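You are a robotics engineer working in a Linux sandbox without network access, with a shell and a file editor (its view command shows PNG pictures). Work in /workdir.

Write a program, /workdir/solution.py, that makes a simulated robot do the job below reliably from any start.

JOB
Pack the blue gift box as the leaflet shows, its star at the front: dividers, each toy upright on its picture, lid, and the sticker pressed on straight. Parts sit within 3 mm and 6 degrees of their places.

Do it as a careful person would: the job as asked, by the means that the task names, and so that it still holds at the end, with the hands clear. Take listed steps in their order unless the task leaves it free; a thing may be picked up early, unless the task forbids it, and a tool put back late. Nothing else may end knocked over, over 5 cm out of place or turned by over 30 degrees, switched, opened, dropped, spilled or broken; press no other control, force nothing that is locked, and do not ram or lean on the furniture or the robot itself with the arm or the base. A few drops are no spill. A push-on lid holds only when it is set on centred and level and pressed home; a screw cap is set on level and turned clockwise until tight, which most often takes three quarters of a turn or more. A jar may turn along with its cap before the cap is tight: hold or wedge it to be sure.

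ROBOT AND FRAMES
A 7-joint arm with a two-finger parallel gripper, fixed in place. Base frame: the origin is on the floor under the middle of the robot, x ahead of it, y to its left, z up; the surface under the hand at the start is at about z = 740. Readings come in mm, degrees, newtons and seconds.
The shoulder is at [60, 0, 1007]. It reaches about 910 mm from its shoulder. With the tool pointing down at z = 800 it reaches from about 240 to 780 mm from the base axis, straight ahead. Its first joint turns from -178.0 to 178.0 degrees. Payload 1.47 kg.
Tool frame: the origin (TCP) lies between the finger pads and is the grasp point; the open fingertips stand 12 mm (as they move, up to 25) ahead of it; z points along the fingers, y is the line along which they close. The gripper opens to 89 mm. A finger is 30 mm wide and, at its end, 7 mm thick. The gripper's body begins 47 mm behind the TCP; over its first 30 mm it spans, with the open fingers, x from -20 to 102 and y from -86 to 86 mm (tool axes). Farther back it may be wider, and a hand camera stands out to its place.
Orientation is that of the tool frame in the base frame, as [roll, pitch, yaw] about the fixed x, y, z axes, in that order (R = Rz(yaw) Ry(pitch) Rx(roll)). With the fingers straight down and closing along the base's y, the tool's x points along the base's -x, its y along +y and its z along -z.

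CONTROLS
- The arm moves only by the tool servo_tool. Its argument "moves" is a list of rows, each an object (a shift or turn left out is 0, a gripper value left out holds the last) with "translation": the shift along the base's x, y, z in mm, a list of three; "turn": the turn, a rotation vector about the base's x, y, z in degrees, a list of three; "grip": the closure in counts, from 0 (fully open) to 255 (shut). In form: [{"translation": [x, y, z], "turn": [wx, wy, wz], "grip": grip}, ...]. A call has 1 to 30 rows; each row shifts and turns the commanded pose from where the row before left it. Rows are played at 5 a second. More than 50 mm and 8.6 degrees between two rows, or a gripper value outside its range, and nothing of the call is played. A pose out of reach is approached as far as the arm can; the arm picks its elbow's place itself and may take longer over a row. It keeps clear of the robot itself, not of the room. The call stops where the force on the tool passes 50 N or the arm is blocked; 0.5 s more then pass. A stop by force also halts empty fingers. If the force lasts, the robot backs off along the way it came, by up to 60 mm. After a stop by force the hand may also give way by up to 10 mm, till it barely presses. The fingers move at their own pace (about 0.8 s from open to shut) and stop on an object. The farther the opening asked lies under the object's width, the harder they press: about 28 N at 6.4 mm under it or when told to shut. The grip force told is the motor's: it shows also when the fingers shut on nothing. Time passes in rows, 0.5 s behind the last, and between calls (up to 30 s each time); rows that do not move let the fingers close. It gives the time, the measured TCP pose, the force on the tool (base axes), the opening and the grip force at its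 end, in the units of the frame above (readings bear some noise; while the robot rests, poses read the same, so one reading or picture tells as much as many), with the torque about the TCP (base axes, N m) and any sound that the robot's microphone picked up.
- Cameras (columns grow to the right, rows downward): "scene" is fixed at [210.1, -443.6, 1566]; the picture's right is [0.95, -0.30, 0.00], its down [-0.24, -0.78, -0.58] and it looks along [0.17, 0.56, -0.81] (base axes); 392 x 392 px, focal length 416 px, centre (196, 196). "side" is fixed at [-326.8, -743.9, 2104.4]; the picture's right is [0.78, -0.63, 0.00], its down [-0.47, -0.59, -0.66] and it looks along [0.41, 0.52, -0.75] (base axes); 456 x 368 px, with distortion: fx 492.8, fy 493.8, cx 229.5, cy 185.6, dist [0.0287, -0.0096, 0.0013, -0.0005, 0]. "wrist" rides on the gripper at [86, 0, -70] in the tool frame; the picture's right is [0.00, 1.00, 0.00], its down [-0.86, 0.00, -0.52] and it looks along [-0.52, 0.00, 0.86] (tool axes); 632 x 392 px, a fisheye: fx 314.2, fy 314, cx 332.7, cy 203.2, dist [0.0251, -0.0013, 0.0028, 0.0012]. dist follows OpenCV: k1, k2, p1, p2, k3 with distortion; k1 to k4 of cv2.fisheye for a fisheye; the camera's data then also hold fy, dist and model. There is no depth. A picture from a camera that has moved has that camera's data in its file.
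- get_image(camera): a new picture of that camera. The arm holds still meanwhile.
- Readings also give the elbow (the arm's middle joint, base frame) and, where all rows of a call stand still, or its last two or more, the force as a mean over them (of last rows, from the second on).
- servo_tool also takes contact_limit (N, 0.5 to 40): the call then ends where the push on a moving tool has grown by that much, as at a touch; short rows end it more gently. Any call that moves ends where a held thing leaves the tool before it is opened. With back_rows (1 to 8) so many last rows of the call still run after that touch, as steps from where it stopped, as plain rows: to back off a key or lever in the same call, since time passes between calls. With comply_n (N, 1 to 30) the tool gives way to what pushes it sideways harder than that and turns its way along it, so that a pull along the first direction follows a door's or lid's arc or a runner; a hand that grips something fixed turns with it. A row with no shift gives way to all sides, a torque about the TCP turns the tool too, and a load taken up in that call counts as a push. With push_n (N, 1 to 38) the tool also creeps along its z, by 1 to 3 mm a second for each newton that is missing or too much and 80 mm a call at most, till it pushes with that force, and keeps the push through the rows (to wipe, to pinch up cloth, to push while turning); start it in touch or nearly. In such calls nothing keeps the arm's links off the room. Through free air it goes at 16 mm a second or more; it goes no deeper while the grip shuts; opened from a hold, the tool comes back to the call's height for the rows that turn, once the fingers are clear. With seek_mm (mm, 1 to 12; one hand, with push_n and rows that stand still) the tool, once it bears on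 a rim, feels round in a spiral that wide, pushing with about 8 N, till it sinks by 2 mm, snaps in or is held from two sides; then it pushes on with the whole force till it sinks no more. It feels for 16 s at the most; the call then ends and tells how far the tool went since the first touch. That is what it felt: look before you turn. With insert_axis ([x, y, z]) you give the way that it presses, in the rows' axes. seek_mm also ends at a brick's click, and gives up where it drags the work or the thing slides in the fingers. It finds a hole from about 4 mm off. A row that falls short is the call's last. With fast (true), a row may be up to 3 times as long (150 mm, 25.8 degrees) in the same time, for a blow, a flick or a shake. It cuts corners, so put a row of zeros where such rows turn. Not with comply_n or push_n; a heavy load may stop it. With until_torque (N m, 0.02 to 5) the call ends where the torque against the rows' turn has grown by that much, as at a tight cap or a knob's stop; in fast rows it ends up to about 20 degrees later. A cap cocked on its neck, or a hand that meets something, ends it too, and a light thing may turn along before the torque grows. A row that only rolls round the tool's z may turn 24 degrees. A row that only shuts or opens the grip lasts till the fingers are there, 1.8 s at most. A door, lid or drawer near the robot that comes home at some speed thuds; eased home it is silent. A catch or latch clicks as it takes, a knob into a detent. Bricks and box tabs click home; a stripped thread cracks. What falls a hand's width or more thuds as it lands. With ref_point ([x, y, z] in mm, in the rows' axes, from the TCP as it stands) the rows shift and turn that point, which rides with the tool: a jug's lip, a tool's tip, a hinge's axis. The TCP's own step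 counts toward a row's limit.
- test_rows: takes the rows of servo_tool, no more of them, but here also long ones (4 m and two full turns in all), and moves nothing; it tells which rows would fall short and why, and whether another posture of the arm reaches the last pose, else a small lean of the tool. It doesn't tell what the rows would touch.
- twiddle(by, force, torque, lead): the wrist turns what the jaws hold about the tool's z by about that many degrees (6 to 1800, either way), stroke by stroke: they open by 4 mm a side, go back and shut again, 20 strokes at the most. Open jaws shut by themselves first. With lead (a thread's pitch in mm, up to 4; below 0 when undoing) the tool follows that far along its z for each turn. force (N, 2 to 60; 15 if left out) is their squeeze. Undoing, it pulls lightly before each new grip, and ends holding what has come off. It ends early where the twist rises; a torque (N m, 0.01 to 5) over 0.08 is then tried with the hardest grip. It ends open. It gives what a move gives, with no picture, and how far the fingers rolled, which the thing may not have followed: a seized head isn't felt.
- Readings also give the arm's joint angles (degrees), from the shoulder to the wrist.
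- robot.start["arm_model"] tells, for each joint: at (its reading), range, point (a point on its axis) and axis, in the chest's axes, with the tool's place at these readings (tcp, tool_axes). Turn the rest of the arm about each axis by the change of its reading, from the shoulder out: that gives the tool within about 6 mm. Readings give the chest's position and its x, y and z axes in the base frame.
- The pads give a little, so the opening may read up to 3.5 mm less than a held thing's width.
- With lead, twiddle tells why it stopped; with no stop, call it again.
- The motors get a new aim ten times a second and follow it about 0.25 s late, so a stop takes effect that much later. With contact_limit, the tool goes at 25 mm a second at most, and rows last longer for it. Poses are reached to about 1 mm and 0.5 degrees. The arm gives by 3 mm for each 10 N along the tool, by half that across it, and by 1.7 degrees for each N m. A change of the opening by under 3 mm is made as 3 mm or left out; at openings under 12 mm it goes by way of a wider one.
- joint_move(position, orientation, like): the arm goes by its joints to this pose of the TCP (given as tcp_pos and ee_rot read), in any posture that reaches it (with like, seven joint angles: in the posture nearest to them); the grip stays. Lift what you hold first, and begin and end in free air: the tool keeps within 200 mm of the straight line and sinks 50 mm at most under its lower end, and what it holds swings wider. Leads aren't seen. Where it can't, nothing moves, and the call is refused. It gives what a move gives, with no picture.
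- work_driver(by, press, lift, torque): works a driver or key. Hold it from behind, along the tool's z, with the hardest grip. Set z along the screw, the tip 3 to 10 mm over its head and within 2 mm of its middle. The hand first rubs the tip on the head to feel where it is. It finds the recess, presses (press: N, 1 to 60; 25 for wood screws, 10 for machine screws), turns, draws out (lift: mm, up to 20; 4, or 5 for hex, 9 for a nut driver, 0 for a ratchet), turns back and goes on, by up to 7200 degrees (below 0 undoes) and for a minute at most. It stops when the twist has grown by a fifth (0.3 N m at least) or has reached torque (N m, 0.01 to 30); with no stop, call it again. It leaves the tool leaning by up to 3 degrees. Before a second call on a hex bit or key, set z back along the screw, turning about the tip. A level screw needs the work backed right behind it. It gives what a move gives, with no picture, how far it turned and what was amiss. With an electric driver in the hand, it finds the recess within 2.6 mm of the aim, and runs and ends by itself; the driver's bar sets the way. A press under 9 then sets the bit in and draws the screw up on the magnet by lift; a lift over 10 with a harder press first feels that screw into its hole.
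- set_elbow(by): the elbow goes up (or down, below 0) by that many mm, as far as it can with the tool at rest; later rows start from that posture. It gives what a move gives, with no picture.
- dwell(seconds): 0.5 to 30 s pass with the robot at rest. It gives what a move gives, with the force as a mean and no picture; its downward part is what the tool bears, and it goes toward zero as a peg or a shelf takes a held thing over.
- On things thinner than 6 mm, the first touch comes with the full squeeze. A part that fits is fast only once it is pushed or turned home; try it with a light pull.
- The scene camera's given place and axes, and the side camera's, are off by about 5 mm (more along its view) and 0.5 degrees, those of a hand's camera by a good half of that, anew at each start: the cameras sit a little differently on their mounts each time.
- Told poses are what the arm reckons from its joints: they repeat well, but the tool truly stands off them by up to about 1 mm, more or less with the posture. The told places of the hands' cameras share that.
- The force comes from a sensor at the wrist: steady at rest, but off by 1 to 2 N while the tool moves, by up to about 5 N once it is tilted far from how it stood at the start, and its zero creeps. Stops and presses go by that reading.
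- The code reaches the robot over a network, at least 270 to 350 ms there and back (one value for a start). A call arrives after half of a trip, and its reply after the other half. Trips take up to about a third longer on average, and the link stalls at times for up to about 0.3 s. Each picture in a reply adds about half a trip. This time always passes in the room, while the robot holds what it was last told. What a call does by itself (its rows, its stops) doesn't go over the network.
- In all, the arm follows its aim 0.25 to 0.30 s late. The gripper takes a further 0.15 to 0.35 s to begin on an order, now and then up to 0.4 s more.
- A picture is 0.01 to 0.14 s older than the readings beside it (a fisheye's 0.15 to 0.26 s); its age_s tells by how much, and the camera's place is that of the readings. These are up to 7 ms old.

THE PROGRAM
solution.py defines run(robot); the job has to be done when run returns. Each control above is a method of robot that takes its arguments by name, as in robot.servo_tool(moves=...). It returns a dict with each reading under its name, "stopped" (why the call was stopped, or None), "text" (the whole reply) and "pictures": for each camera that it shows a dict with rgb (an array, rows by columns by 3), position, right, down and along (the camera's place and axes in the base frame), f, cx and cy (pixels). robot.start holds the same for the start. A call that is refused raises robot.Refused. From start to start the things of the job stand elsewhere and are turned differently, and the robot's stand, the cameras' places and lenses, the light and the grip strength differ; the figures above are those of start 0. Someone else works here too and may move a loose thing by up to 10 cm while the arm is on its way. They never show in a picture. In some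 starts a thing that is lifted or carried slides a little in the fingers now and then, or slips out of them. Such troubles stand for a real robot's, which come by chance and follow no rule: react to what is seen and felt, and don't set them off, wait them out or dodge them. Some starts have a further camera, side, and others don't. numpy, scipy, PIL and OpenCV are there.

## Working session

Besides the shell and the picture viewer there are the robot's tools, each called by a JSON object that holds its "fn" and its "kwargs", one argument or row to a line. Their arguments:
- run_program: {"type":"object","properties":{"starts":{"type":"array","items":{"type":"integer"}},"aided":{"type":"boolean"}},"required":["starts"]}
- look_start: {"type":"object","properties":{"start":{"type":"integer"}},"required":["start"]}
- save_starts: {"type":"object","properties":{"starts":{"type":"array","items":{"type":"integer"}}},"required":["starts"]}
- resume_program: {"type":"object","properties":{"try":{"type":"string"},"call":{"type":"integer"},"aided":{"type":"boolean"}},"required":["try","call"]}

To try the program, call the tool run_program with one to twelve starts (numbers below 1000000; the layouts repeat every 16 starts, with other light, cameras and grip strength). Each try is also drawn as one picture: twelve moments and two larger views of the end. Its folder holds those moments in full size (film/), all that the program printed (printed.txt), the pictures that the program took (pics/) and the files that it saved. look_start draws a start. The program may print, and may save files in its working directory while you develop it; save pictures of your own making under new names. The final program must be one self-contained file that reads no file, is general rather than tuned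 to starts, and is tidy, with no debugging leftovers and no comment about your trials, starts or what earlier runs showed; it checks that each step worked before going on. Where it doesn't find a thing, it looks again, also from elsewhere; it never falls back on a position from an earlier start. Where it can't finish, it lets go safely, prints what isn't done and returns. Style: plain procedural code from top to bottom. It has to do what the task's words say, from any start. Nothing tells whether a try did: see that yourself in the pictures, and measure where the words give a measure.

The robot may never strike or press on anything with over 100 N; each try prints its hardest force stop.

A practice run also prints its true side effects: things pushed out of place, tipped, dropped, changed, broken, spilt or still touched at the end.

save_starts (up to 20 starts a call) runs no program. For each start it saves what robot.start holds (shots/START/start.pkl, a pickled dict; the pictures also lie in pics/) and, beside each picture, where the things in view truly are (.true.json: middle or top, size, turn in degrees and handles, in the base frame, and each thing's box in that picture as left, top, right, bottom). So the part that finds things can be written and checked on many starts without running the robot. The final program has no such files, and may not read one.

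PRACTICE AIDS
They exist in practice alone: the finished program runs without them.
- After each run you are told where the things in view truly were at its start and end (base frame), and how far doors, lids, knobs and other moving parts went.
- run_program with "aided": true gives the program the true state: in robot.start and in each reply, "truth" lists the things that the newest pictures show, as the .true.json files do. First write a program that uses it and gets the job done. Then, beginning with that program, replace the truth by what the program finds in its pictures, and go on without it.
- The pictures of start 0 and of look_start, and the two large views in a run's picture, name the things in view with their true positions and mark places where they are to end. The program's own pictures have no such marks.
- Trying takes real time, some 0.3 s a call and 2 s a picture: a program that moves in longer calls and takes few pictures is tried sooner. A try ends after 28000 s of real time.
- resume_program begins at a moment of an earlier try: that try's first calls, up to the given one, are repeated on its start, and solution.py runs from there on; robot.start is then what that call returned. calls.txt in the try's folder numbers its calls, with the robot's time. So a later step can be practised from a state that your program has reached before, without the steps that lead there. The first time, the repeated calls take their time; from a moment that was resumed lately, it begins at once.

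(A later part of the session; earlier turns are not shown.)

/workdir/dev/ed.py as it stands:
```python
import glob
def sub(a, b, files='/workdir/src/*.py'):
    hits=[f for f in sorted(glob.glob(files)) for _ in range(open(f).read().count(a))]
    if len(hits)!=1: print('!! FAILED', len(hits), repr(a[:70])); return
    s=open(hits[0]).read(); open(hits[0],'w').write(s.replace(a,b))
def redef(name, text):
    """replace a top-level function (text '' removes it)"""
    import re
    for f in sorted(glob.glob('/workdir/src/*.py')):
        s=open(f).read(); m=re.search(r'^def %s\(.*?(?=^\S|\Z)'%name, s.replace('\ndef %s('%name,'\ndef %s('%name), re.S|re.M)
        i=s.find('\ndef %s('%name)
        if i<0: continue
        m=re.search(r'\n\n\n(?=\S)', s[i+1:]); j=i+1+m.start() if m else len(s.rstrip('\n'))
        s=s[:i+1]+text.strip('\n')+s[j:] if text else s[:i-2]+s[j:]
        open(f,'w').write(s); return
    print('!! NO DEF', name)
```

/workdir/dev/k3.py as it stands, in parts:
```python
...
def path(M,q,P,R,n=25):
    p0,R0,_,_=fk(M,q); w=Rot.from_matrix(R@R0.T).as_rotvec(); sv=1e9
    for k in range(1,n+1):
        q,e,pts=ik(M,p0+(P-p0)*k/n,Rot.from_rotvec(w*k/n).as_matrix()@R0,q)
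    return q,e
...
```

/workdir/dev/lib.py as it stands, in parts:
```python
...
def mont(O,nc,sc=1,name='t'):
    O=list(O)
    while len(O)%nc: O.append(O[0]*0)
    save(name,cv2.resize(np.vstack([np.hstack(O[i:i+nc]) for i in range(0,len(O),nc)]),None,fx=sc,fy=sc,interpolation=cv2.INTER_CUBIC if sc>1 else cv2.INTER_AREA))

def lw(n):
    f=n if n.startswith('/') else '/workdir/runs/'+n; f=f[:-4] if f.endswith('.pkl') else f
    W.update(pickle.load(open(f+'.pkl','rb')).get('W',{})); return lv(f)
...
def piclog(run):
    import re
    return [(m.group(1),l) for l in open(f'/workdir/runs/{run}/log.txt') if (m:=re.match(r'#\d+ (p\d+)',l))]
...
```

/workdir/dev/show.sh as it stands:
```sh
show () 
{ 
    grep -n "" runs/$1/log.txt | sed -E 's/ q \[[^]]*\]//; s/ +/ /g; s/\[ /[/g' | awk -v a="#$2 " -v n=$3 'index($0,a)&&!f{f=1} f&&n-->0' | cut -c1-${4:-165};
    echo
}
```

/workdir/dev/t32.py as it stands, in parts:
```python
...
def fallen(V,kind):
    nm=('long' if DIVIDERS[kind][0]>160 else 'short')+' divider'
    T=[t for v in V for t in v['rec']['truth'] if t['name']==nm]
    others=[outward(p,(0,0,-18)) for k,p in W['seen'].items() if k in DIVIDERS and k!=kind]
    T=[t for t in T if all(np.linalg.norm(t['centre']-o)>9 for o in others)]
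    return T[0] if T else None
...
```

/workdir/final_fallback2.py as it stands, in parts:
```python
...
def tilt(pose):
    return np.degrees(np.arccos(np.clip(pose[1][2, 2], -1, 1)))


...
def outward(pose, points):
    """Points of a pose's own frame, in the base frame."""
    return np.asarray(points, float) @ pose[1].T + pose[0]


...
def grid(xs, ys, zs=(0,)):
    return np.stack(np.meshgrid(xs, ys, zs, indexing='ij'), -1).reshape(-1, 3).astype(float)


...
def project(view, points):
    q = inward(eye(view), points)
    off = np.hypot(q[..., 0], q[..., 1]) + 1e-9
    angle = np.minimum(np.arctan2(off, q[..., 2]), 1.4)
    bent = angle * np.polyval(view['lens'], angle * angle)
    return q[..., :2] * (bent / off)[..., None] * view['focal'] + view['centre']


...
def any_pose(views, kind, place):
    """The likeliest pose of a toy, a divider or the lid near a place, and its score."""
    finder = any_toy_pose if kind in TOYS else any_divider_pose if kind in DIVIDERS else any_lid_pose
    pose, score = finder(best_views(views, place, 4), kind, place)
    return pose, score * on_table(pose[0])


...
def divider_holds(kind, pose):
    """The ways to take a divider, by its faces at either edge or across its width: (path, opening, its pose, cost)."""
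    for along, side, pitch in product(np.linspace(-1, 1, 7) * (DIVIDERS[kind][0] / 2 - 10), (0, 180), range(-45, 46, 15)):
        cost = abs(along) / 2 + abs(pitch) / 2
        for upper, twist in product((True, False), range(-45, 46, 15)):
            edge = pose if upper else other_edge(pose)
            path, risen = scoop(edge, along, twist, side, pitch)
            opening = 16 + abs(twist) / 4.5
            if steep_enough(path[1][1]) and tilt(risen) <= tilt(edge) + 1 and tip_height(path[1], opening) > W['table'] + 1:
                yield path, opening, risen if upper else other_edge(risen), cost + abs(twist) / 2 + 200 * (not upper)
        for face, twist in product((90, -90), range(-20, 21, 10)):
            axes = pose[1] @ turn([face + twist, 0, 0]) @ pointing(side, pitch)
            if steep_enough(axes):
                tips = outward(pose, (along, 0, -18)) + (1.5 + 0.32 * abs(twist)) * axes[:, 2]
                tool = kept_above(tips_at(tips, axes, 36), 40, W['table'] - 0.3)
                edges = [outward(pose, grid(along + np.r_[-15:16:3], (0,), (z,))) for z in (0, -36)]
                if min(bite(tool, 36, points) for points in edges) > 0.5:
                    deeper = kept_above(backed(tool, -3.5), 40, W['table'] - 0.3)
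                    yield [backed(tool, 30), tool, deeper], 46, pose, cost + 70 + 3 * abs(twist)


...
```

{"fn": "run_program", "kwargs": {
  "starts": [258,259,260,261,262,263],
  "aided": true
}}

```text
start 258: the program ran to its end; ended at 594 s after 262 calls; force stops 0; side effects: none; picture: runs/046_start258/film.png
truly, at the start (base frame, mm): toy gift box middle [251.0, 545.0, 771.0], turned -51.0 degrees; long divider middle [14.0, 604.0, 763.0], turned -48.0 degrees; short divider middle [-11.0, 582.0, 763.0], turned -48.0 degrees; long divider middle [65.0, 650.0, 763.0], turned -48.0 degrees; short divider middle [39.0, 627.0, 763.0], turned -48.0 degrees; wooden skittle middle [481.0, 356.0, 766.0], turned 91.0 degrees; wooden tree middle [306.0, 380.0, 766.0], turned -129.0 degrees; wooden rocket middle [424.0, 163.0, 766.0], turned -35.0 degrees; wooden bell middle [421.0, 558.0, 766.0], turned -173.0 degrees; wooden lighthouse middle [311.0, 671.0, 766.0], turned -41.0 degrees; wooden toadstool middle [479.0, 261.0, 766.0], turned 160.0 degrees; wooden drum middle [376.0, 477.0, 763.0], turned -106.0 degrees; wooden cupcake middle [340.0, 301.0, 766.0], turned 135.0 degrees; wooden tower middle [510.0, 153.0, 766.0], turned 159.0 degrees; ribboned lid middle [153.0, 749.0, 762.0], turned -48.0 degrees; gift sticker middle [517.0, 441.0, 816.0], turned -75.0 degrees
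truly, at the end (base frame, mm): toy gift box middle [251.0, 545.0, 771.0], turned -51.0 degrees; long divider middle [14.0, 604.0, 763.0], turned -48.0 degrees; short divider middle [-11.0, 582.0, 763.0], turned -48.0 degrees; long divider middle [88.0, 672.0, 741.0], turned -48.0 degrees; short divider middle [39.0, 627.0, 763.0], turned -48.0 degrees; wooden skittle middle [481.0, 356.0, 766.0], turned 91.0 degrees; wooden tree middle [306.0, 380.0, 766.0], turned -129.0 degrees; wooden rocket middle [424.0, 163.0, 766.0], turned -35.0 degrees; wooden bell middle [421.0, 558.0, 766.0], turned -173.0 degrees; wooden lighthouse middle [311.0, 671.0, 766.0], turned -41.0 degrees; wooden toadstool middle [479.0, 261.0, 766.0], turned 160.0 degrees; wooden drum middle [376.0, 477.0, 763.0], turned -106.0 degrees; wooden cupcake middle [340.0, 301.0, 766.0], turned 135.0 degrees; wooden tower middle [510.0, 153.0, 766.0], turned 159.0 degrees; ribboned lid middle [156.0, 750.0, 762.0], turned -48.0 degrees; gift sticker middle [517.0, 441.0, 816.0], turned -75.0 degrees
DROP early back divider
T 59 the back divider slipped out of the fingers
S 97 back divider  z7 t111 e1 t106
 H c-9 o46 lean15 z0.3
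  shove 97 False
T 103 the fingers met something at the back divider
S 141 back divider  z5 t74 e4 t90
T 141 the back divider lies where the hand cannot take it
S 180 back divider  z5 t74 e4 t90
T 180 the back divider lies where the hand cannot take it
S 219 back divider  z5 t74 e4 t90
T 219 the back divider lies where the hand cannot take it
S 258 back divider  z5 t74 e4 t90
T 258 the back divider lies where the hand cannot take it
Not done: dividers, toys, lid, sticker, because the back divider lies where the hand cannot take it.
cpu 146 pics 65

start 259: the program ran to its end; ended at 1829 s after 889 calls; force stops 0; side effects: none; picture: runs/046_start259/film.png
truly, at the start (base frame, mm): toy gift box middle [274.0, 552.0, 771.0], turned -44.0 degrees; long divider middle [35.0, 600.0, 763.0], turned -54.0 degrees; short divider middle [8.0, 580.0, 763.0], turned -54.0 degrees; long divider middle [90.0, 640.0, 763.0], turned -54.0 degrees; short divider middle [63.0, 620.0, 763.0], turned -54.0 degrees; wooden skittle middle [88.0, 474.0, 766.0], turned -151.0 degrees; wooden tree middle [351.0, 375.0, 766.0], turned -34.0 degrees; wooden rocket middle [452.0, 528.0, 766.0], turned -142.0 degrees; wooden bell middle [353.0, 205.0, 766.0], turned -49.0 degrees; wooden lighthouse middle [502.0, 358.0, 766.0], turned -20.0 degrees; wooden toadstool middle [255.0, 393.0, 766.0], turned 73.0 degrees; wooden drum middle [288.0, 307.0, 763.0], turned 162.0 degrees; wooden cupcake middle [136.0, 429.0, 766.0], turned -145.0 degrees; wooden tower middle [451.0, 428.0, 766.0], turned -115.0 degrees; ribboned lid middle [136.0, 779.0, 762.0], turned -45.0 degrees; gift sticker middle [562.0, 447.0, 816.0], turned -44.0 degrees
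truly, at the end (base frame, mm): toy gift box middle [273.0, 564.0, 771.0], turned -43.0 degrees; long divider middle [290.0, 582.0, 762.0], turned -43.0 degrees; short divider middle [253.0, 583.0, 762.0], turned -133.0 degrees; long divider middle [257.0, 546.0, 762.0], turned 137.0 degrees; short divider middle [294.0, 545.0, 762.0], turned -133.0 degrees; wooden skittle middle [88.0, 474.0, 766.0], turned -151.0 degrees; wooden tree middle [351.0, 375.0, 766.0], turned -34.0 degrees; wooden rocket middle [452.0, 528.0, 766.0], turned -142.0 degrees; wooden bell middle [353.0, 205.0, 766.0], turned -49.0 degrees; wooden lighthouse middle [502.0, 358.0, 766.0], turned -20.0 degrees; wooden toadstool middle [255.0, 393.0, 766.0], turned 73.0 degrees; wooden drum middle [288.0, 307.0, 763.0], turned 162.0 degrees; wooden cupcake middle [136.0, 429.0, 766.0], turned -145.0 degrees; wooden tower middle [451.0, 428.0, 766.0], turned -115.0 degrees; ribboned lid middle [138.0, 783.0, 762.0], turned -43.0 degrees; gift sticker middle [562.0, 447.0, 816.0], turned -44.0 degrees
DROP early front divider
T 97 the front divider slipped out of the fingers
S 135 front divider  z13 t128 e1 t126
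 H c8 o26 lean16 z1.0
T 142 the fingers missed the front divider
S 180 front divider  z11 t124 e1 t121
 H c5 o23 lean30 z1.0
  lay_on_rim 189 
S 229 front divider box z65 t87 e2 t90
 H c16 o26 lean42 z-1.0
T 236 the fingers missed the front divider
S 275 front divider box z65 t89 e2 t90
 H c9 o26 lean51 z-0.9
T 282 the fingers missed the front divider
S 321 front divider box z65 t89 e1 t90
 H c10 o26 lean46 z-1.0
T 329 the fingers missed the front divider
S 368 front divider box z65 t89 e2 t90
 H c9 o46 lean15 z-0.0
  lay_on_rim 377 
S 415 front divider box z64 t89 e1 t90
 H c10 o26 lean46 z-1.0
  put_back 424 
DROP right divider 0.45
T 486 the right divider slipped out of the fingers
S 525 right divider box z65 t91 e1 t90
 H c7 o26 lean48 z-1.0
  put_back 534 
T 550 the right divider was not found
S 588 right divider  z17 t91 e1 t90
 H c3 o46 lean15 z-0.0
  lay_on_rim 597 
S 635 right divider box z65 t89 e2 t90
 H c11 o26 lean46 z-1.0
  put_back 644 
S 726 left divider  z24 t0 e1 t0
DROP left divider 0.37
T 740 the left divider slipped out of the fingers
S 779 left divider  z12 t97 e1 t96
 H c7 o46 lean22 z0.2
  lay_on_rim 788 
S 826 left divider box z65 t90 e1 t90
 H c7 o26 lean47 z-1.0
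  put_back 835 
cpu 327 pics 162

start 260: the program ran to its end; ended at 1030 s after 511 calls; force stops 0; side effects: none; picture: runs/046_start260/film.png
truly, at the start (base frame, mm): toy gift box middle [227.0, 522.0, 771.0], turned -51.0 degrees; long divider middle [-33.0, 567.0, 763.0], turned -40.0 degrees; short divider middle [-55.0, 541.0, 763.0], turned -40.0 degrees; long divider middle [11.0, 619.0, 763.0], turned -40.0 degrees; short divider middle [-11.0, 593.0, 763.0], turned -40.0 degrees; wooden skittle middle [398.0, 259.0, 766.0], turned 41.0 degrees; wooden tree middle [201.0, 360.0, 766.0], turned 143.0 degrees; wooden rocket middle [337.0, 158.0, 766.0], turned -87.0 degrees; wooden bell middle [121.0, 334.0, 766.0], turned -147.0 degrees; wooden lighthouse middle [333.0, 437.0, 766.0], turned -168.0 degrees; wooden toadstool middle [560.0, 287.0, 766.0], turned -120.0 degrees; wooden drum middle [97.0, 414.0, 763.0], turned 8.0 degrees; wooden cupcake middle [402.0, 525.0, 766.0], turned -117.0 degrees; wooden tower middle [209.0, 270.0, 766.0], turned 5.0 degrees; ribboned lid middle [106.0, 723.0, 762.0], turned -127.0 degrees; gift sticker middle [482.0, 404.0, 816.0], turned -51.0 degrees
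truly, at the end (base frame, mm): toy gift box middle [227.0, 528.0, 771.0], turned -49.0 degrees; long divider middle [245.0, 544.0, 762.0], turned -50.0 degrees; short divider middle [245.0, 507.0, 762.0], turned -139.0 degrees; long divider middle [208.0, 512.0, 762.0], turned -49.0 degrees; short divider middle [209.0, 549.0, 762.0], turned -139.0 degrees; wooden skittle middle [398.0, 259.0, 766.0], turned 41.0 degrees; wooden tree middle [201.0, 360.0, 766.0], turned 143.0 degrees; wooden rocket middle [337.0, 158.0, 766.0], turned -87.0 degrees; wooden bell middle [121.0, 334.0, 766.0], turned -147.0 degrees; wooden lighthouse middle [333.0, 437.0, 766.0], turned -168.0 degrees; wooden toadstool middle [560.0, 287.0, 766.0], turned -120.0 degrees; wooden drum middle [97.0, 414.0, 763.0], turned 8.0 degrees; wooden cupcake middle [402.0, 525.0, 766.0], turned -117.0 degrees; wooden tower middle [209.0, 270.0, 766.0], turned 5.0 degrees; ribboned lid middle [107.0, 724.0, 762.0], turned -127.0 degrees; gift sticker middle [482.0, 404.0, 816.0], turned -51.0 degrees
DROP front divider 0.47
T 90 the front divider slipped out of the fingers
S 130 front divider  z49 t83 e1 t83
 H c12 o19 lean52 z-0.7
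T 137 the fingers missed the front divider
S 177 front divider  z42 t96 e1 t95
 H c12 o46 lean28 z-0.0
  lay_on_rim 186 
S 225 front divider box z64 t90 e1 t90
 H c12 o26 lean47 z-1.0
  put_back 234 
DROP early right divider
T 288 the right divider slipped out of the fingers
! 303 move<lift<take right divider 825 4: the held thing left the too
T 303 the right divider slipped out of the fingers
! 348 move<lift<take left divider 818 4: the held thing left the too
T 348 the left divider slipped out of the fingers
DROP left divider 0.73
T 363 the left divider slipped out of the fingers
S 403 left divider box z42 t90 e1 t90
 H c2 o46 lean0 z-0.0
  lay_on_rim 412 
S 451 left divider box z64 t91 e1 t90
 H c7 o26 lean48 z-1.0
  put_back 460 
cpu 148 pics 83

start 261: the program ran to its end; ended at 622 s after 325 calls; force stops 0; side effects: none; picture: runs/046_start261/film.png
truly, at the start (base frame, mm): toy gift box middle [467.0, 298.0, 771.0], turned 27.0 degrees; long divider middle [336.0, 545.0, 763.0], turned -82.0 degrees; short divider middle [303.0, 541.0, 763.0], turned -82.0 degrees; long divider middle [404.0, 555.0, 763.0], turned -82.0 degrees; short divider middle [370.0, 550.0, 763.0], turned -82.0 degrees; wooden skittle middle [311.0, 49.0, 766.0], turned -20.0 degrees; wooden tree middle [563.0, 131.0, 766.0], turned 25.0 degrees; wooden rocket middle [424.0, -237.0, 766.0], turned 57.0 degrees; wooden bell middle [440.0, -128.0, 766.0], turned 49.0 degrees; wooden lighthouse middle [408.0, -48.0, 766.0], turned -63.0 degrees; wooden toadstool middle [353.0, -79.0, 766.0], turned 5.0 degrees; wooden drum middle [401.0, 49.0, 763.0], turned 157.0 degrees; wooden cupcake middle [302.0, 319.0, 766.0], turned 172.0 degrees; wooden tower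 middle [611.0, -121.0, 766.0], turned -111.0 degrees; ribboned lid middle [550.0, 531.0, 762.0], turned 85.0 degrees; gift sticker middle [509.0, 1.0, 816.0], turned -77.0 degrees
truly, at the end (base frame, mm): toy gift box middle [469.0, 302.0, 771.0], turned 28.0 degrees; long divider middle [457.0, 324.0, 762.0], turned -152.0 degrees; short divider middle [444.0, 289.0, 762.0], turned -62.0 degrees; long divider middle [480.0, 281.0, 762.0], turned -152.0 degrees; short divider middle [493.0, 315.0, 762.0], turned -62.0 degrees; wooden skittle middle [311.0, 49.0, 766.0], turned -20.0 degrees; wooden tree middle [563.0, 131.0, 766.0], turned 25.0 degrees; wooden rocket middle [424.0, -237.0, 766.0], turned 57.0 degrees; wooden bell middle [440.0, -128.0, 766.0], turned 49.0 degrees; wooden lighthouse middle [408.0, -48.0, 766.0], turned -63.0 degrees; wooden toadstool middle [353.0, -79.0, 766.0], turned 5.0 degrees; wooden drum middle [401.0, 49.0, 763.0], turned 157.0 degrees; wooden cupcake middle [302.0, 319.0, 766.0], turned 172.0 degrees; wooden tower middle [611.0, -121.0, 766.0], turned -111.0 degrees; ribboned lid middle [550.0, 531.0, 762.0], turned 85.0 degrees; gift sticker middle [509.0, 1.0, 816.0], turned -77.0 degrees
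DROP back divider 0.47
T 55 the back divider slipped out of the fingers
S 94 back divider  z19 t15 e1 t15
 H c13 o19 lean0 z-1.0
  put_back 103 
DROP early front divider
T 154 the front divider slipped out of the fingers
DROP right divider 0.66
T 205 the right divider slipped out of the fingers
S 244 right divider box z78 t22 e1 t22
 H c25 o16 lean22 z-1.0
  put_back 253 
cpu 80 pics 51

start 262: the program ran to its end; ended at 1011 s after 494 calls; force stops 0; side effects: none; picture: runs/046_start262/film.png
truly, at the start (base frame, mm): toy gift box middle [519.0, 231.0, 771.0], turned 179.0 degrees; long divider middle [394.0, 547.0, 763.0], turned -96.0 degrees; short divider middle [360.0, 551.0, 763.0], turned -96.0 degrees; long divider middle [461.0, 540.0, 763.0], turned -96.0 degrees; short divider middle [428.0, 543.0, 763.0], turned -96.0 degrees; wooden skittle middle [498.0, 93.0, 766.0], turned 59.0 degrees; wooden tree middle [448.0, -113.0, 766.0], turned 117.0 degrees; wooden rocket middle [654.0, 242.0, 766.0], turned -61.0 degrees; wooden bell middle [365.0, 170.0, 766.0], turned -152.0 degrees; wooden lighthouse middle [625.0, -72.0, 766.0], turned -131.0 degrees; wooden toadstool middle [387.0, 339.0, 766.0], turned 131.0 degrees; wooden drum middle [418.0, 33.0, 763.0], turned 119.0 degrees; wooden cupcake middle [529.0, 372.0, 766.0], turned 85.0 degrees; wooden tower middle [355.0, 37.0, 766.0], turned 40.0 degrees; ribboned lid middle [592.0, 531.0, 762.0], turned -87.0 degrees; gift sticker middle [621.0, 28.0, 816.0], turned -88.0 degrees
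truly, at the end (base frame, mm): toy gift box middle [521.0, 234.0, 771.0], turned 179.0 degrees; long divider middle [521.0, 209.0, 762.0], turned 179.0 degrees; short divider middle [494.0, 233.0, 762.0], turned -91.0 degrees; long divider middle [522.0, 258.0, 762.0], turned 179.0 degrees; short divider middle [549.0, 233.0, 762.0], turned -91.0 degrees; wooden skittle middle [498.0, 93.0, 766.0], turned 59.0 degrees; wooden tree middle [448.0, -113.0, 766.0], turned 117.0 degrees; wooden rocket middle [654.0, 242.0, 766.0], turned -61.0 degrees; wooden bell middle [365.0, 170.0, 766.0], turned -152.0 degrees; wooden lighthouse middle [625.0, -72.0, 766.0], turned -131.0 degrees; wooden toadstool middle [387.0, 339.0, 766.0], turned 131.0 degrees; wooden drum middle [418.0, 33.0, 763.0], turned 119.0 degrees; wooden cupcake middle [529.0, 372.0, 766.0], turned 85.0 degrees; wooden tower middle [355.0, 37.0, 766.0], turned 40.0 degrees; ribboned lid middle [592.0, 531.0, 762.0], turned -87.0 degrees; gift sticker middle [621.0, 28.0, 816.0], turned -88.0 degrees
DROP early back divider
T 57 the back divider slipped out of the fingers
DROP front divider 0.32
T 104 the front divider slipped out of the fingers
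S 143 front divider  z14 t133 e1 t133
 H c16 o23 lean17 z1.0
  lay_on_rim 152 
S 192 front divider box z64 t90 e1 t90
 H c10 o26 lean47 z-1.0
T 199 the fingers missed the front divider
S 239 front divider box z64 t90 e1 t90
 H c9 o26 lean53 z-0.9
T 246 the fingers missed the front divider
S 286 front divider box z64 t90 e1 t90
 H c9 o26 lean47 z-1.0
T 293 the fingers missed the front divider
S 332 front divider box z64 t90 e1 t90
 H c12 o46 lean0 z-0.0
  lay_on_rim 341 
S 379 front divider box z64 t89 e1 t90
 H c7 o26 lean46 z-1.0
  put_back 388 
cpu 169 pics 86

start 263: the program ran to its end; ended at 678 s after 346 calls; force stops 0; side effects: none; picture: runs/046_start263/film.png
truly, at the start (base frame, mm): toy gift box middle [441.0, 265.0, 771.0], turned -88.0 degrees; long divider middle [349.0, 466.0, 763.0], turned -86.0 degrees; short divider middle [315.0, 463.0, 763.0], turned -86.0 degrees; long divider middle [417.0, 471.0, 763.0], turned -86.0 degrees; short divider middle [383.0, 469.0, 763.0], turned -86.0 degrees; wooden skittle middle [601.0, 231.0, 766.0], turned 126.0 degrees; wooden tree middle [465.0, -116.0, 766.0], turned -129.0 degrees; wooden rocket middle [516.0, 64.0, 766.0], turned 150.0 degrees; wooden bell middle [306.0, 191.0, 766.0], turned -13.0 degrees; wooden lighthouse middle [372.0, 31.0, 766.0], turned 98.0 degrees; wooden toadstool middle [366.0, 131.0, 766.0], turned -144.0 degrees; wooden drum middle [436.0, 102.0, 763.0], turned -82.0 degrees; wooden cupcake middle [376.0, -34.0, 766.0], turned 170.0 degrees; wooden tower middle [512.0, -15.0, 766.0], turned -24.0 degrees; ribboned lid middle [545.0, 536.0, 762.0], turned -97.0 degrees; gift sticker middle [565.0, -20.0, 816.0], turned -85.0 degrees
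truly, at the end (base frame, mm): toy gift box middle [446.0, 265.0, 771.0], turned -85.0 degrees; long divider middle [471.0, 267.0, 762.0], turned -85.0 degrees; short divider middle [449.0, 238.0, 762.0], turned -175.0 degrees; long divider middle [422.0, 263.0, 762.0], turned -85.0 degrees; short divider middle [444.0, 293.0, 762.0], turned -175.0 degrees; wooden skittle middle [601.0, 231.0, 766.0], turned 126.0 degrees; wooden tree middle [465.0, -116.0, 766.0], turned -129.0 degrees; wooden rocket middle [516.0, 64.0, 766.0], turned 150.0 degrees; wooden bell middle [306.0, 191.0, 766.0], turned -13.0 degrees; wooden lighthouse middle [372.0, 31.0, 766.0], turned 98.0 degrees; wooden toadstool middle [366.0, 131.0, 766.0], turned -144.0 degrees; wooden drum middle [436.0, 102.0, 763.0], turned -82.0 degrees; wooden cupcake middle [376.0, -34.0, 766.0], turned 170.0 degrees; wooden tower middle [512.0, -15.0, 766.0], turned -24.0 degrees; ribboned lid middle [545.0, 536.0, 762.0], turned -97.0 degrees; gift sticker middle [565.0, -20.0, 816.0], turned -85.0 degrees
DROP right divider 0.53
T 130 the right divider slipped out of the fingers
S 169 right divider box z63 t91 e1 t90
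 H c6 o26 lean48 z-1.0
  put_back 178 
DROP left divider 0.97
T 251 the left divider slipped out of the fingers
S 290 left divider box z53 t21 e1 t22
 H c17 o16 lean21 z-1.0
  put_back 299 
cpu 81 pics 55
```

```bash
cd /workdir; source dev/show.sh; show 046_start262 192 12 190; show 046_start262 379 10 190;  show 046_start259 229 11 190; show 046_start258 97 12 190; cat dev/pp.py
```

```text
243:#192 p037 views_about<search<recover 
244: any_pose front divider [456.4 287.8 804.1] -> [456.4 287.9 803.5] [-90.3 -0.2 44.4] 0.88
245: #193 404s grip<open_to<right_divider [446.1, 277.0, 899.0] F [-0.3, 0.1, -0.3] w 26.4
246: #194 405s move<lift<travel [446.3, 277.2, 930.0] F [0.1, -0.3, -0.3] w 26.4
247: #195 409s swing<travel<seize [377.1, 252.6, 929.6] F [-0.4, -0.1, -0.3] w 26.4
248: #196 410s move<travel<seize [377.4, 253.1, 873.3] F [-0.4, -0.2, -0.2] w 26.4
249: #197 412s move<seize<take [377.4, 253.4, 841.2] F [-0.6, 0.1, -0.4] w 26.4
250: #198 415s seize<take<take [400.0, 229.6, 836.3] F [-0.2, 0.1, -0.7] w 26.4
251: #199 416s grip<seize<take [400.0, 229.5, 836.3] F [-0.2, 0.1, -0.7] w 0.0
252:TROUBLE the fingers missed the front divider
253: #200 418s grip<open_to<let_go [400.0, 229.5, 836.3] F [-0.2, 0.2, -0.7] w 10.0
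254: #201 420s move<lift<let_go [399.9, 230.0, 864.6] F [-0.2, 0.2, -0.4] w 10.0

465:#379 p076 views_about<search<recover 
466: any_pose front divider [558.8 200.8 804.1] -> [558.7 200.8 803.8] [-89.2 -0.1 44.2] 0.88
467: #380 803s grip<open_to<right_divider [545.7, 193.2, 899.1] F [-0.6, 0.3, -0.5] w 26.4
468: #381 804s move<lift<travel [545.7, 192.5, 929.6] F [-0.6, 0.1, -0.7] w 26.4
469: #382 808s swing<travel<seize [533.9, 217.2, 930.1] F [-1.1, 0.0, -0.2] w 26.4
470: #383 809s move<travel<seize [533.9, 217.2, 874.1] F [-1.0, 0.6, -0.1] w 26.4
471: #384 810s move<seize<take [533.6, 217.0, 842.3] F [-1.3, -0.3, 0.3] w 26.4
472: #385 814s seize<take<take [555.5, 193.9, 838.2] F [-1.0, 0.1, -0.3] w 26.4
473: #386 815s grip<seize<take [556.0, 193.7, 839.4] F [0.2, -0.7, 2.7] w 3.2
474: #387 817s move<lift<take [555.2, 193.8, 868.4] F [-0.9, -0.1, -0.3] w 3.2

293:#229 p048 views_about<search<recover 
294: any_pose front divider [185. 558. 804.9] -> [185.2 558.1 805.6] [87.3 0.3 -78.1] 0.84
295: #230 500s grip<open_to<right_divider [182.8, 546.5, 897.9] F [0.0, 0.3, 0.5] w 26.4
296: #231 501s move<lift<travel [183.1, 546.9, 928.9] F [-0.4, 0.0, -0.1] w 26.4
297: #232 505s swing<travel<seize [142.2, 624.8, 930.1] F [0.0, 0.1, 0.3] w 26.4
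298: #233 506s move<travel<seize [142.3, 625.1, 878.1] F [0.2, 0.2, 0.1] w 26.4
299: #234 507s move<seize<take [141.8, 625.0, 845.8] F [0.1, 0.2, 0.1] w 26.4
300: #235 511s seize<take<take [173.3, 631.0, 841.4] F [-0.2, 0.2, 0.2] w 26.4
301: #236 513s grip<seize<take [173.4, 631.1, 841.7] F [-0.2, 0.0, 0.2] w 0.0
302:TROUBLE the fingers missed the front divider
303: #237 514s grip<open_to<let_go [173.4, 631.1, 841.7] F [-0.3, 0.3, -0.1] w 10.0

127:#97 p024 views_about<search<recover 
128: any_pose back divider [100.3 682.4 740.4] -> [100.1 682.4 740.2] [-110.9 -0. -48. ] 0.73
129: #98 223s grip<open_to<right_divider [99.7, 658.1, 903.2] F [-0.3, 0.2, 0.6] w 46.4
130: #99 224s move<lift<travel [99.0, 652.0, 928.2] F [0.6, 0.1, 0.6] w 46.1
131: #100 229s swing<travel<seize [40.9, 723.8, 930.4] F [-0.4, -0.4, -0.5] w 46.4
132: #101 231s move<travel<seize [40.5, 723.6, 828.7] F [0.0, 0.0, -0.6] w 46.4
133: #102 232s move<seize<take [41.1, 723.6, 796.4] F [-0.2, -0.6, -0.6] w 46.4
134: #103 234s seize<take<take [41.5, 724.7, 786.9] F [-0.5, -1.1, 1.6] w 46.1 STOP 6: the force on the tool changed by
135:TROUBLE the fingers met something at the back divider
136: #104 236s grip<open_to<let_go [41.1, 723.6, 785.8] F [-0.1, -0.5, 0.0] w 56.3
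137: #105 237s move<lift<let_go [40.8, 723.4, 813.4] F [-0.3, -0.2, -1.0] w 56.3
138: #106 239s move<lift<let_go [41.7, 724.3, 863.0] F [0.1, -0.4, -0.2] w 56.3

from lib import *
# usage: pp.py run call [call...]: the first picture at or after each call
run=sys.argv[1]; L=[(int(l[1:].split()[0]),p) for p,l in piclog(run)]; O=[]
for c in sys.argv[2:]:
    c,p=[x for x in L if x[0]>=int(c)][0]; im=pickle.load(open(f'/workdir/runs/{run}/{p}.pkl','rb'))['pictures']['wrist']['rgb'].copy(); cv2.putText(im,f'{c} {p}',(5,20),0,.6,(255,255,0),2); O.append(im)
mont(O,2 if len(O)<5 else 3,1 if len(O)<5 else 0.7)
```

```bash
cd /workdir/dev; python3 - <<'E'
import sys; sys.path.insert(0,'.')
from ed import *
sub("cost + abs(twist) / 2 + 200 * (not upper)", "cost + abs(twist) * (0.5 + abs(along) / 45) + 200 * (not upper)")
E
grep "any_pose" ../runs/046_start258/log.txt | sed -n '6,12p' | sed -E 's/ +/ /g'; cat > t44.py <<'E'
from t32 import *
import re
run='046_start258'; L=[(int(l[1:].split()[0]),p) for p,l in piclog(run)]; ps=[p for c,p in L if c<=141][-4:]
V=[lw(f'{run}/{p}') for p in ps]; kind='back divider'; P,s=any_pose(V,kind,np.array([88,672,760.])); print(P[0],tilt(P),s,fallen(V,kind))
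O=[]
for v in V:
    im=v['raw'].copy(); q=project(v,outward(P,grid((-84.5,84.5),(0,),(0,-36))))[[0,1,3,2]]; im=cv2.resize(im,None,fx=2,fy=2); cv2.polylines(im,[np.int32(q*2+1)],True,(255,0,0),1); O.append(im[130:650,330:1000])
mont(O,2)
E
python3 t44.py
```

```text
 any_pose back divider [100.3 682.4 740.4] -> [100.1 682.4 740.2] [-110.9 -0. -48. ] 0.73
 any_pose back divider [ 18. 600. 780.5] -> [100. 681.5 748.8] [-74.7 -0.1 -48.1] 0.78
 any_pose back divider [ 75. 654. 780.5] -> [100. 681.5 748.7] [ 74.7 0.1 131.9] 0.78
 any_pose back divider [100.1 682.4 740.2] -> [100. 681.5 748.7] [ 74.7 0.1 131.9] 0.78
 any_pose back divider [ 64.2 648.9 780.5] -> [100. 681.5 748.8] [ 74.7 0.1 131.9] 0.78
 any_pose back divider [250.8 544.7 739.5] -> [238.9 563.1 782.4] [113.3 -36.9 48.6] 0.13
 any_pose back divider [100. 681.5 748.8] -> [ 99.8 681.6 749.3] [-73.7 -0.1 -48.1] 0.76
[ 99.77 681.56 749.33] 73.73691186746053 0.7564629131904463 {'name': 'long divider', 'centre': [88.0, 672.0, 741.0], 'size': [169.0, 3.0, 36.0], 'yaw': -48.0, 'tilt': 90, 'foot_top_z': [740.0, 743.0]}
```

View /workdir/v/t.png

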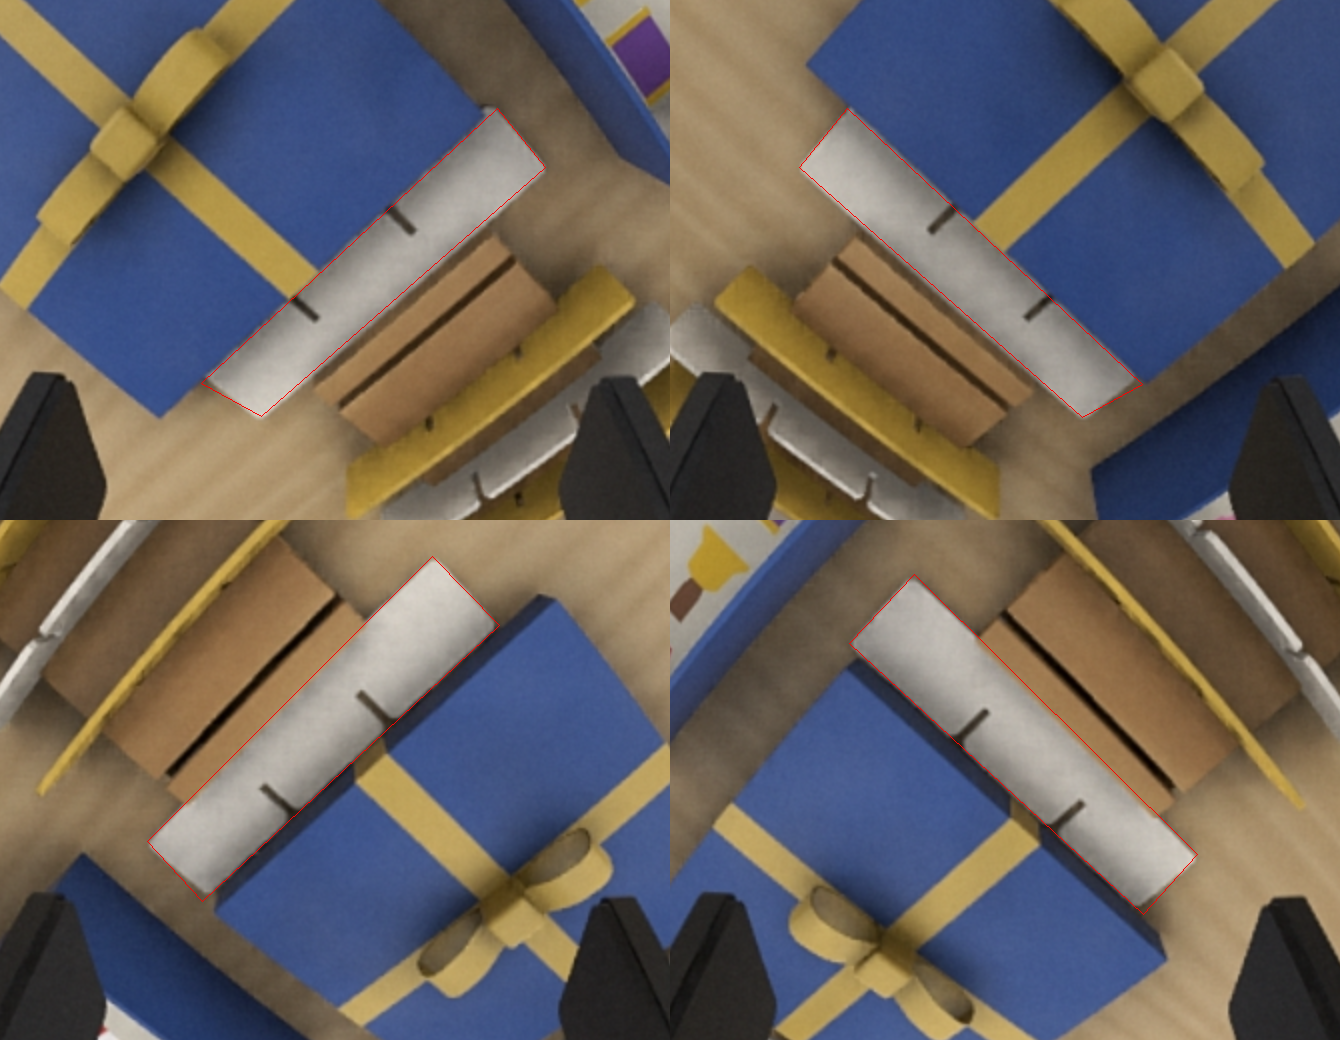

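```bash
cd /workdir && ls && cat mk.sh && wc -l src/*.py dev/*.py && ls -d runs* try* 2>/dev/null | tail -5
```

```text
__pycache__
common_x.py
dev
ex1.py
ex2.py
ex3.py
ex4.py
ex5.py
ex6.py
ex7.py
final_fallback1.py
final_fallback2.py
mk.sh
mont.py
pics
runs
shots
solution.py
src
src_bak1
src_bak2
src_bak3
src_bak4
start0
truth_tab.py
v
#!/bin/bash
cd /workdir; cat src/{a_head,b_vision,c_find,c_loose,d_move,e_plan,e_steps,f_mend,f_main}.py "$@" > solution.py; python3 -m py_compile solution.py; wc -l solution.py
    84 src/a_head.py
   351 src/b_vision.py
   237 src/c_find.py
   145 src/c_loose.py
   146 src/d_move.py
   146 src/e_plan.py
   488 src/e_steps.py
    40 src/f_main.py
   187 src/f_mend.py
    11 dev/c1.py
    15 dev/c2.py
    16 dev/c3.py
    57 dev/cal0.py
   110 dev/dbg.py
    31 dev/drop.py
    28 dev/e1.py
    51 dev/e2.py
     6 dev/e3.py
    16 dev/ed.py
    16 dev/f1.py
    10 dev/f2.py
    11 dev/f3.py
     9 dev/f4.py
    38 dev/f5.py
    25 dev/f6.py
    14 dev/fk.py
     5 dev/judge.py
     9 dev/k1.py
    20 dev/k2.py
    24 dev/k3.py
    46 dev/lib.py
     1 dev/m.py
    18 dev/m1.py
    24 dev/m2.py
    35 dev/m3.py
    12 dev/mo.py
     6 dev/pp.py
     8 dev/pv.py
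    13 dev/t1.py
     5 dev/t10.py
    22 dev/t11.py
    22 dev/t12.py
     6 dev/t13.py
    40 dev/t14.py
    12 dev/t15.py
    63 dev/t16.py
    13 dev/t17.py
    21 dev/t18.py
    14 dev/t19.py
    21 dev/t2.py
    18 dev/t20.py
    27 dev/t21.py
    19 dev/t22.py
    25 dev/t23.py
    55 dev/t24.py
    17 dev/t25.py
    18 dev/t26.py
    14 dev/t27.py
    12 dev/t28.py
    18 dev/t29.py
    16 dev/t3.py
    16 dev/t30.py
    13 dev/t31.py
    28 dev/t32.py
    13 dev/t33.py
    23 dev/t34.py
    10 dev/t4.py
    24 dev/t40.py
    10 dev/t41.py
    15 dev/t42.py
     9 dev/t43.py
     8 dev/t44.py
    13 dev/t5.py
    17 dev/t6.py
    47 dev/t7.py
    11 dev/t8.py
    14 dev/t9.py
    18 dev/tr.py
     6 dev/v1.py
    57 dev/vis.py
     9 dev/x1.py
    65 dev/x2.py
    23 dev/x3.py
     2 dev/x4.py
     2 dev/x5.py
     8 dev/x6.py
  3448 total
runs
```

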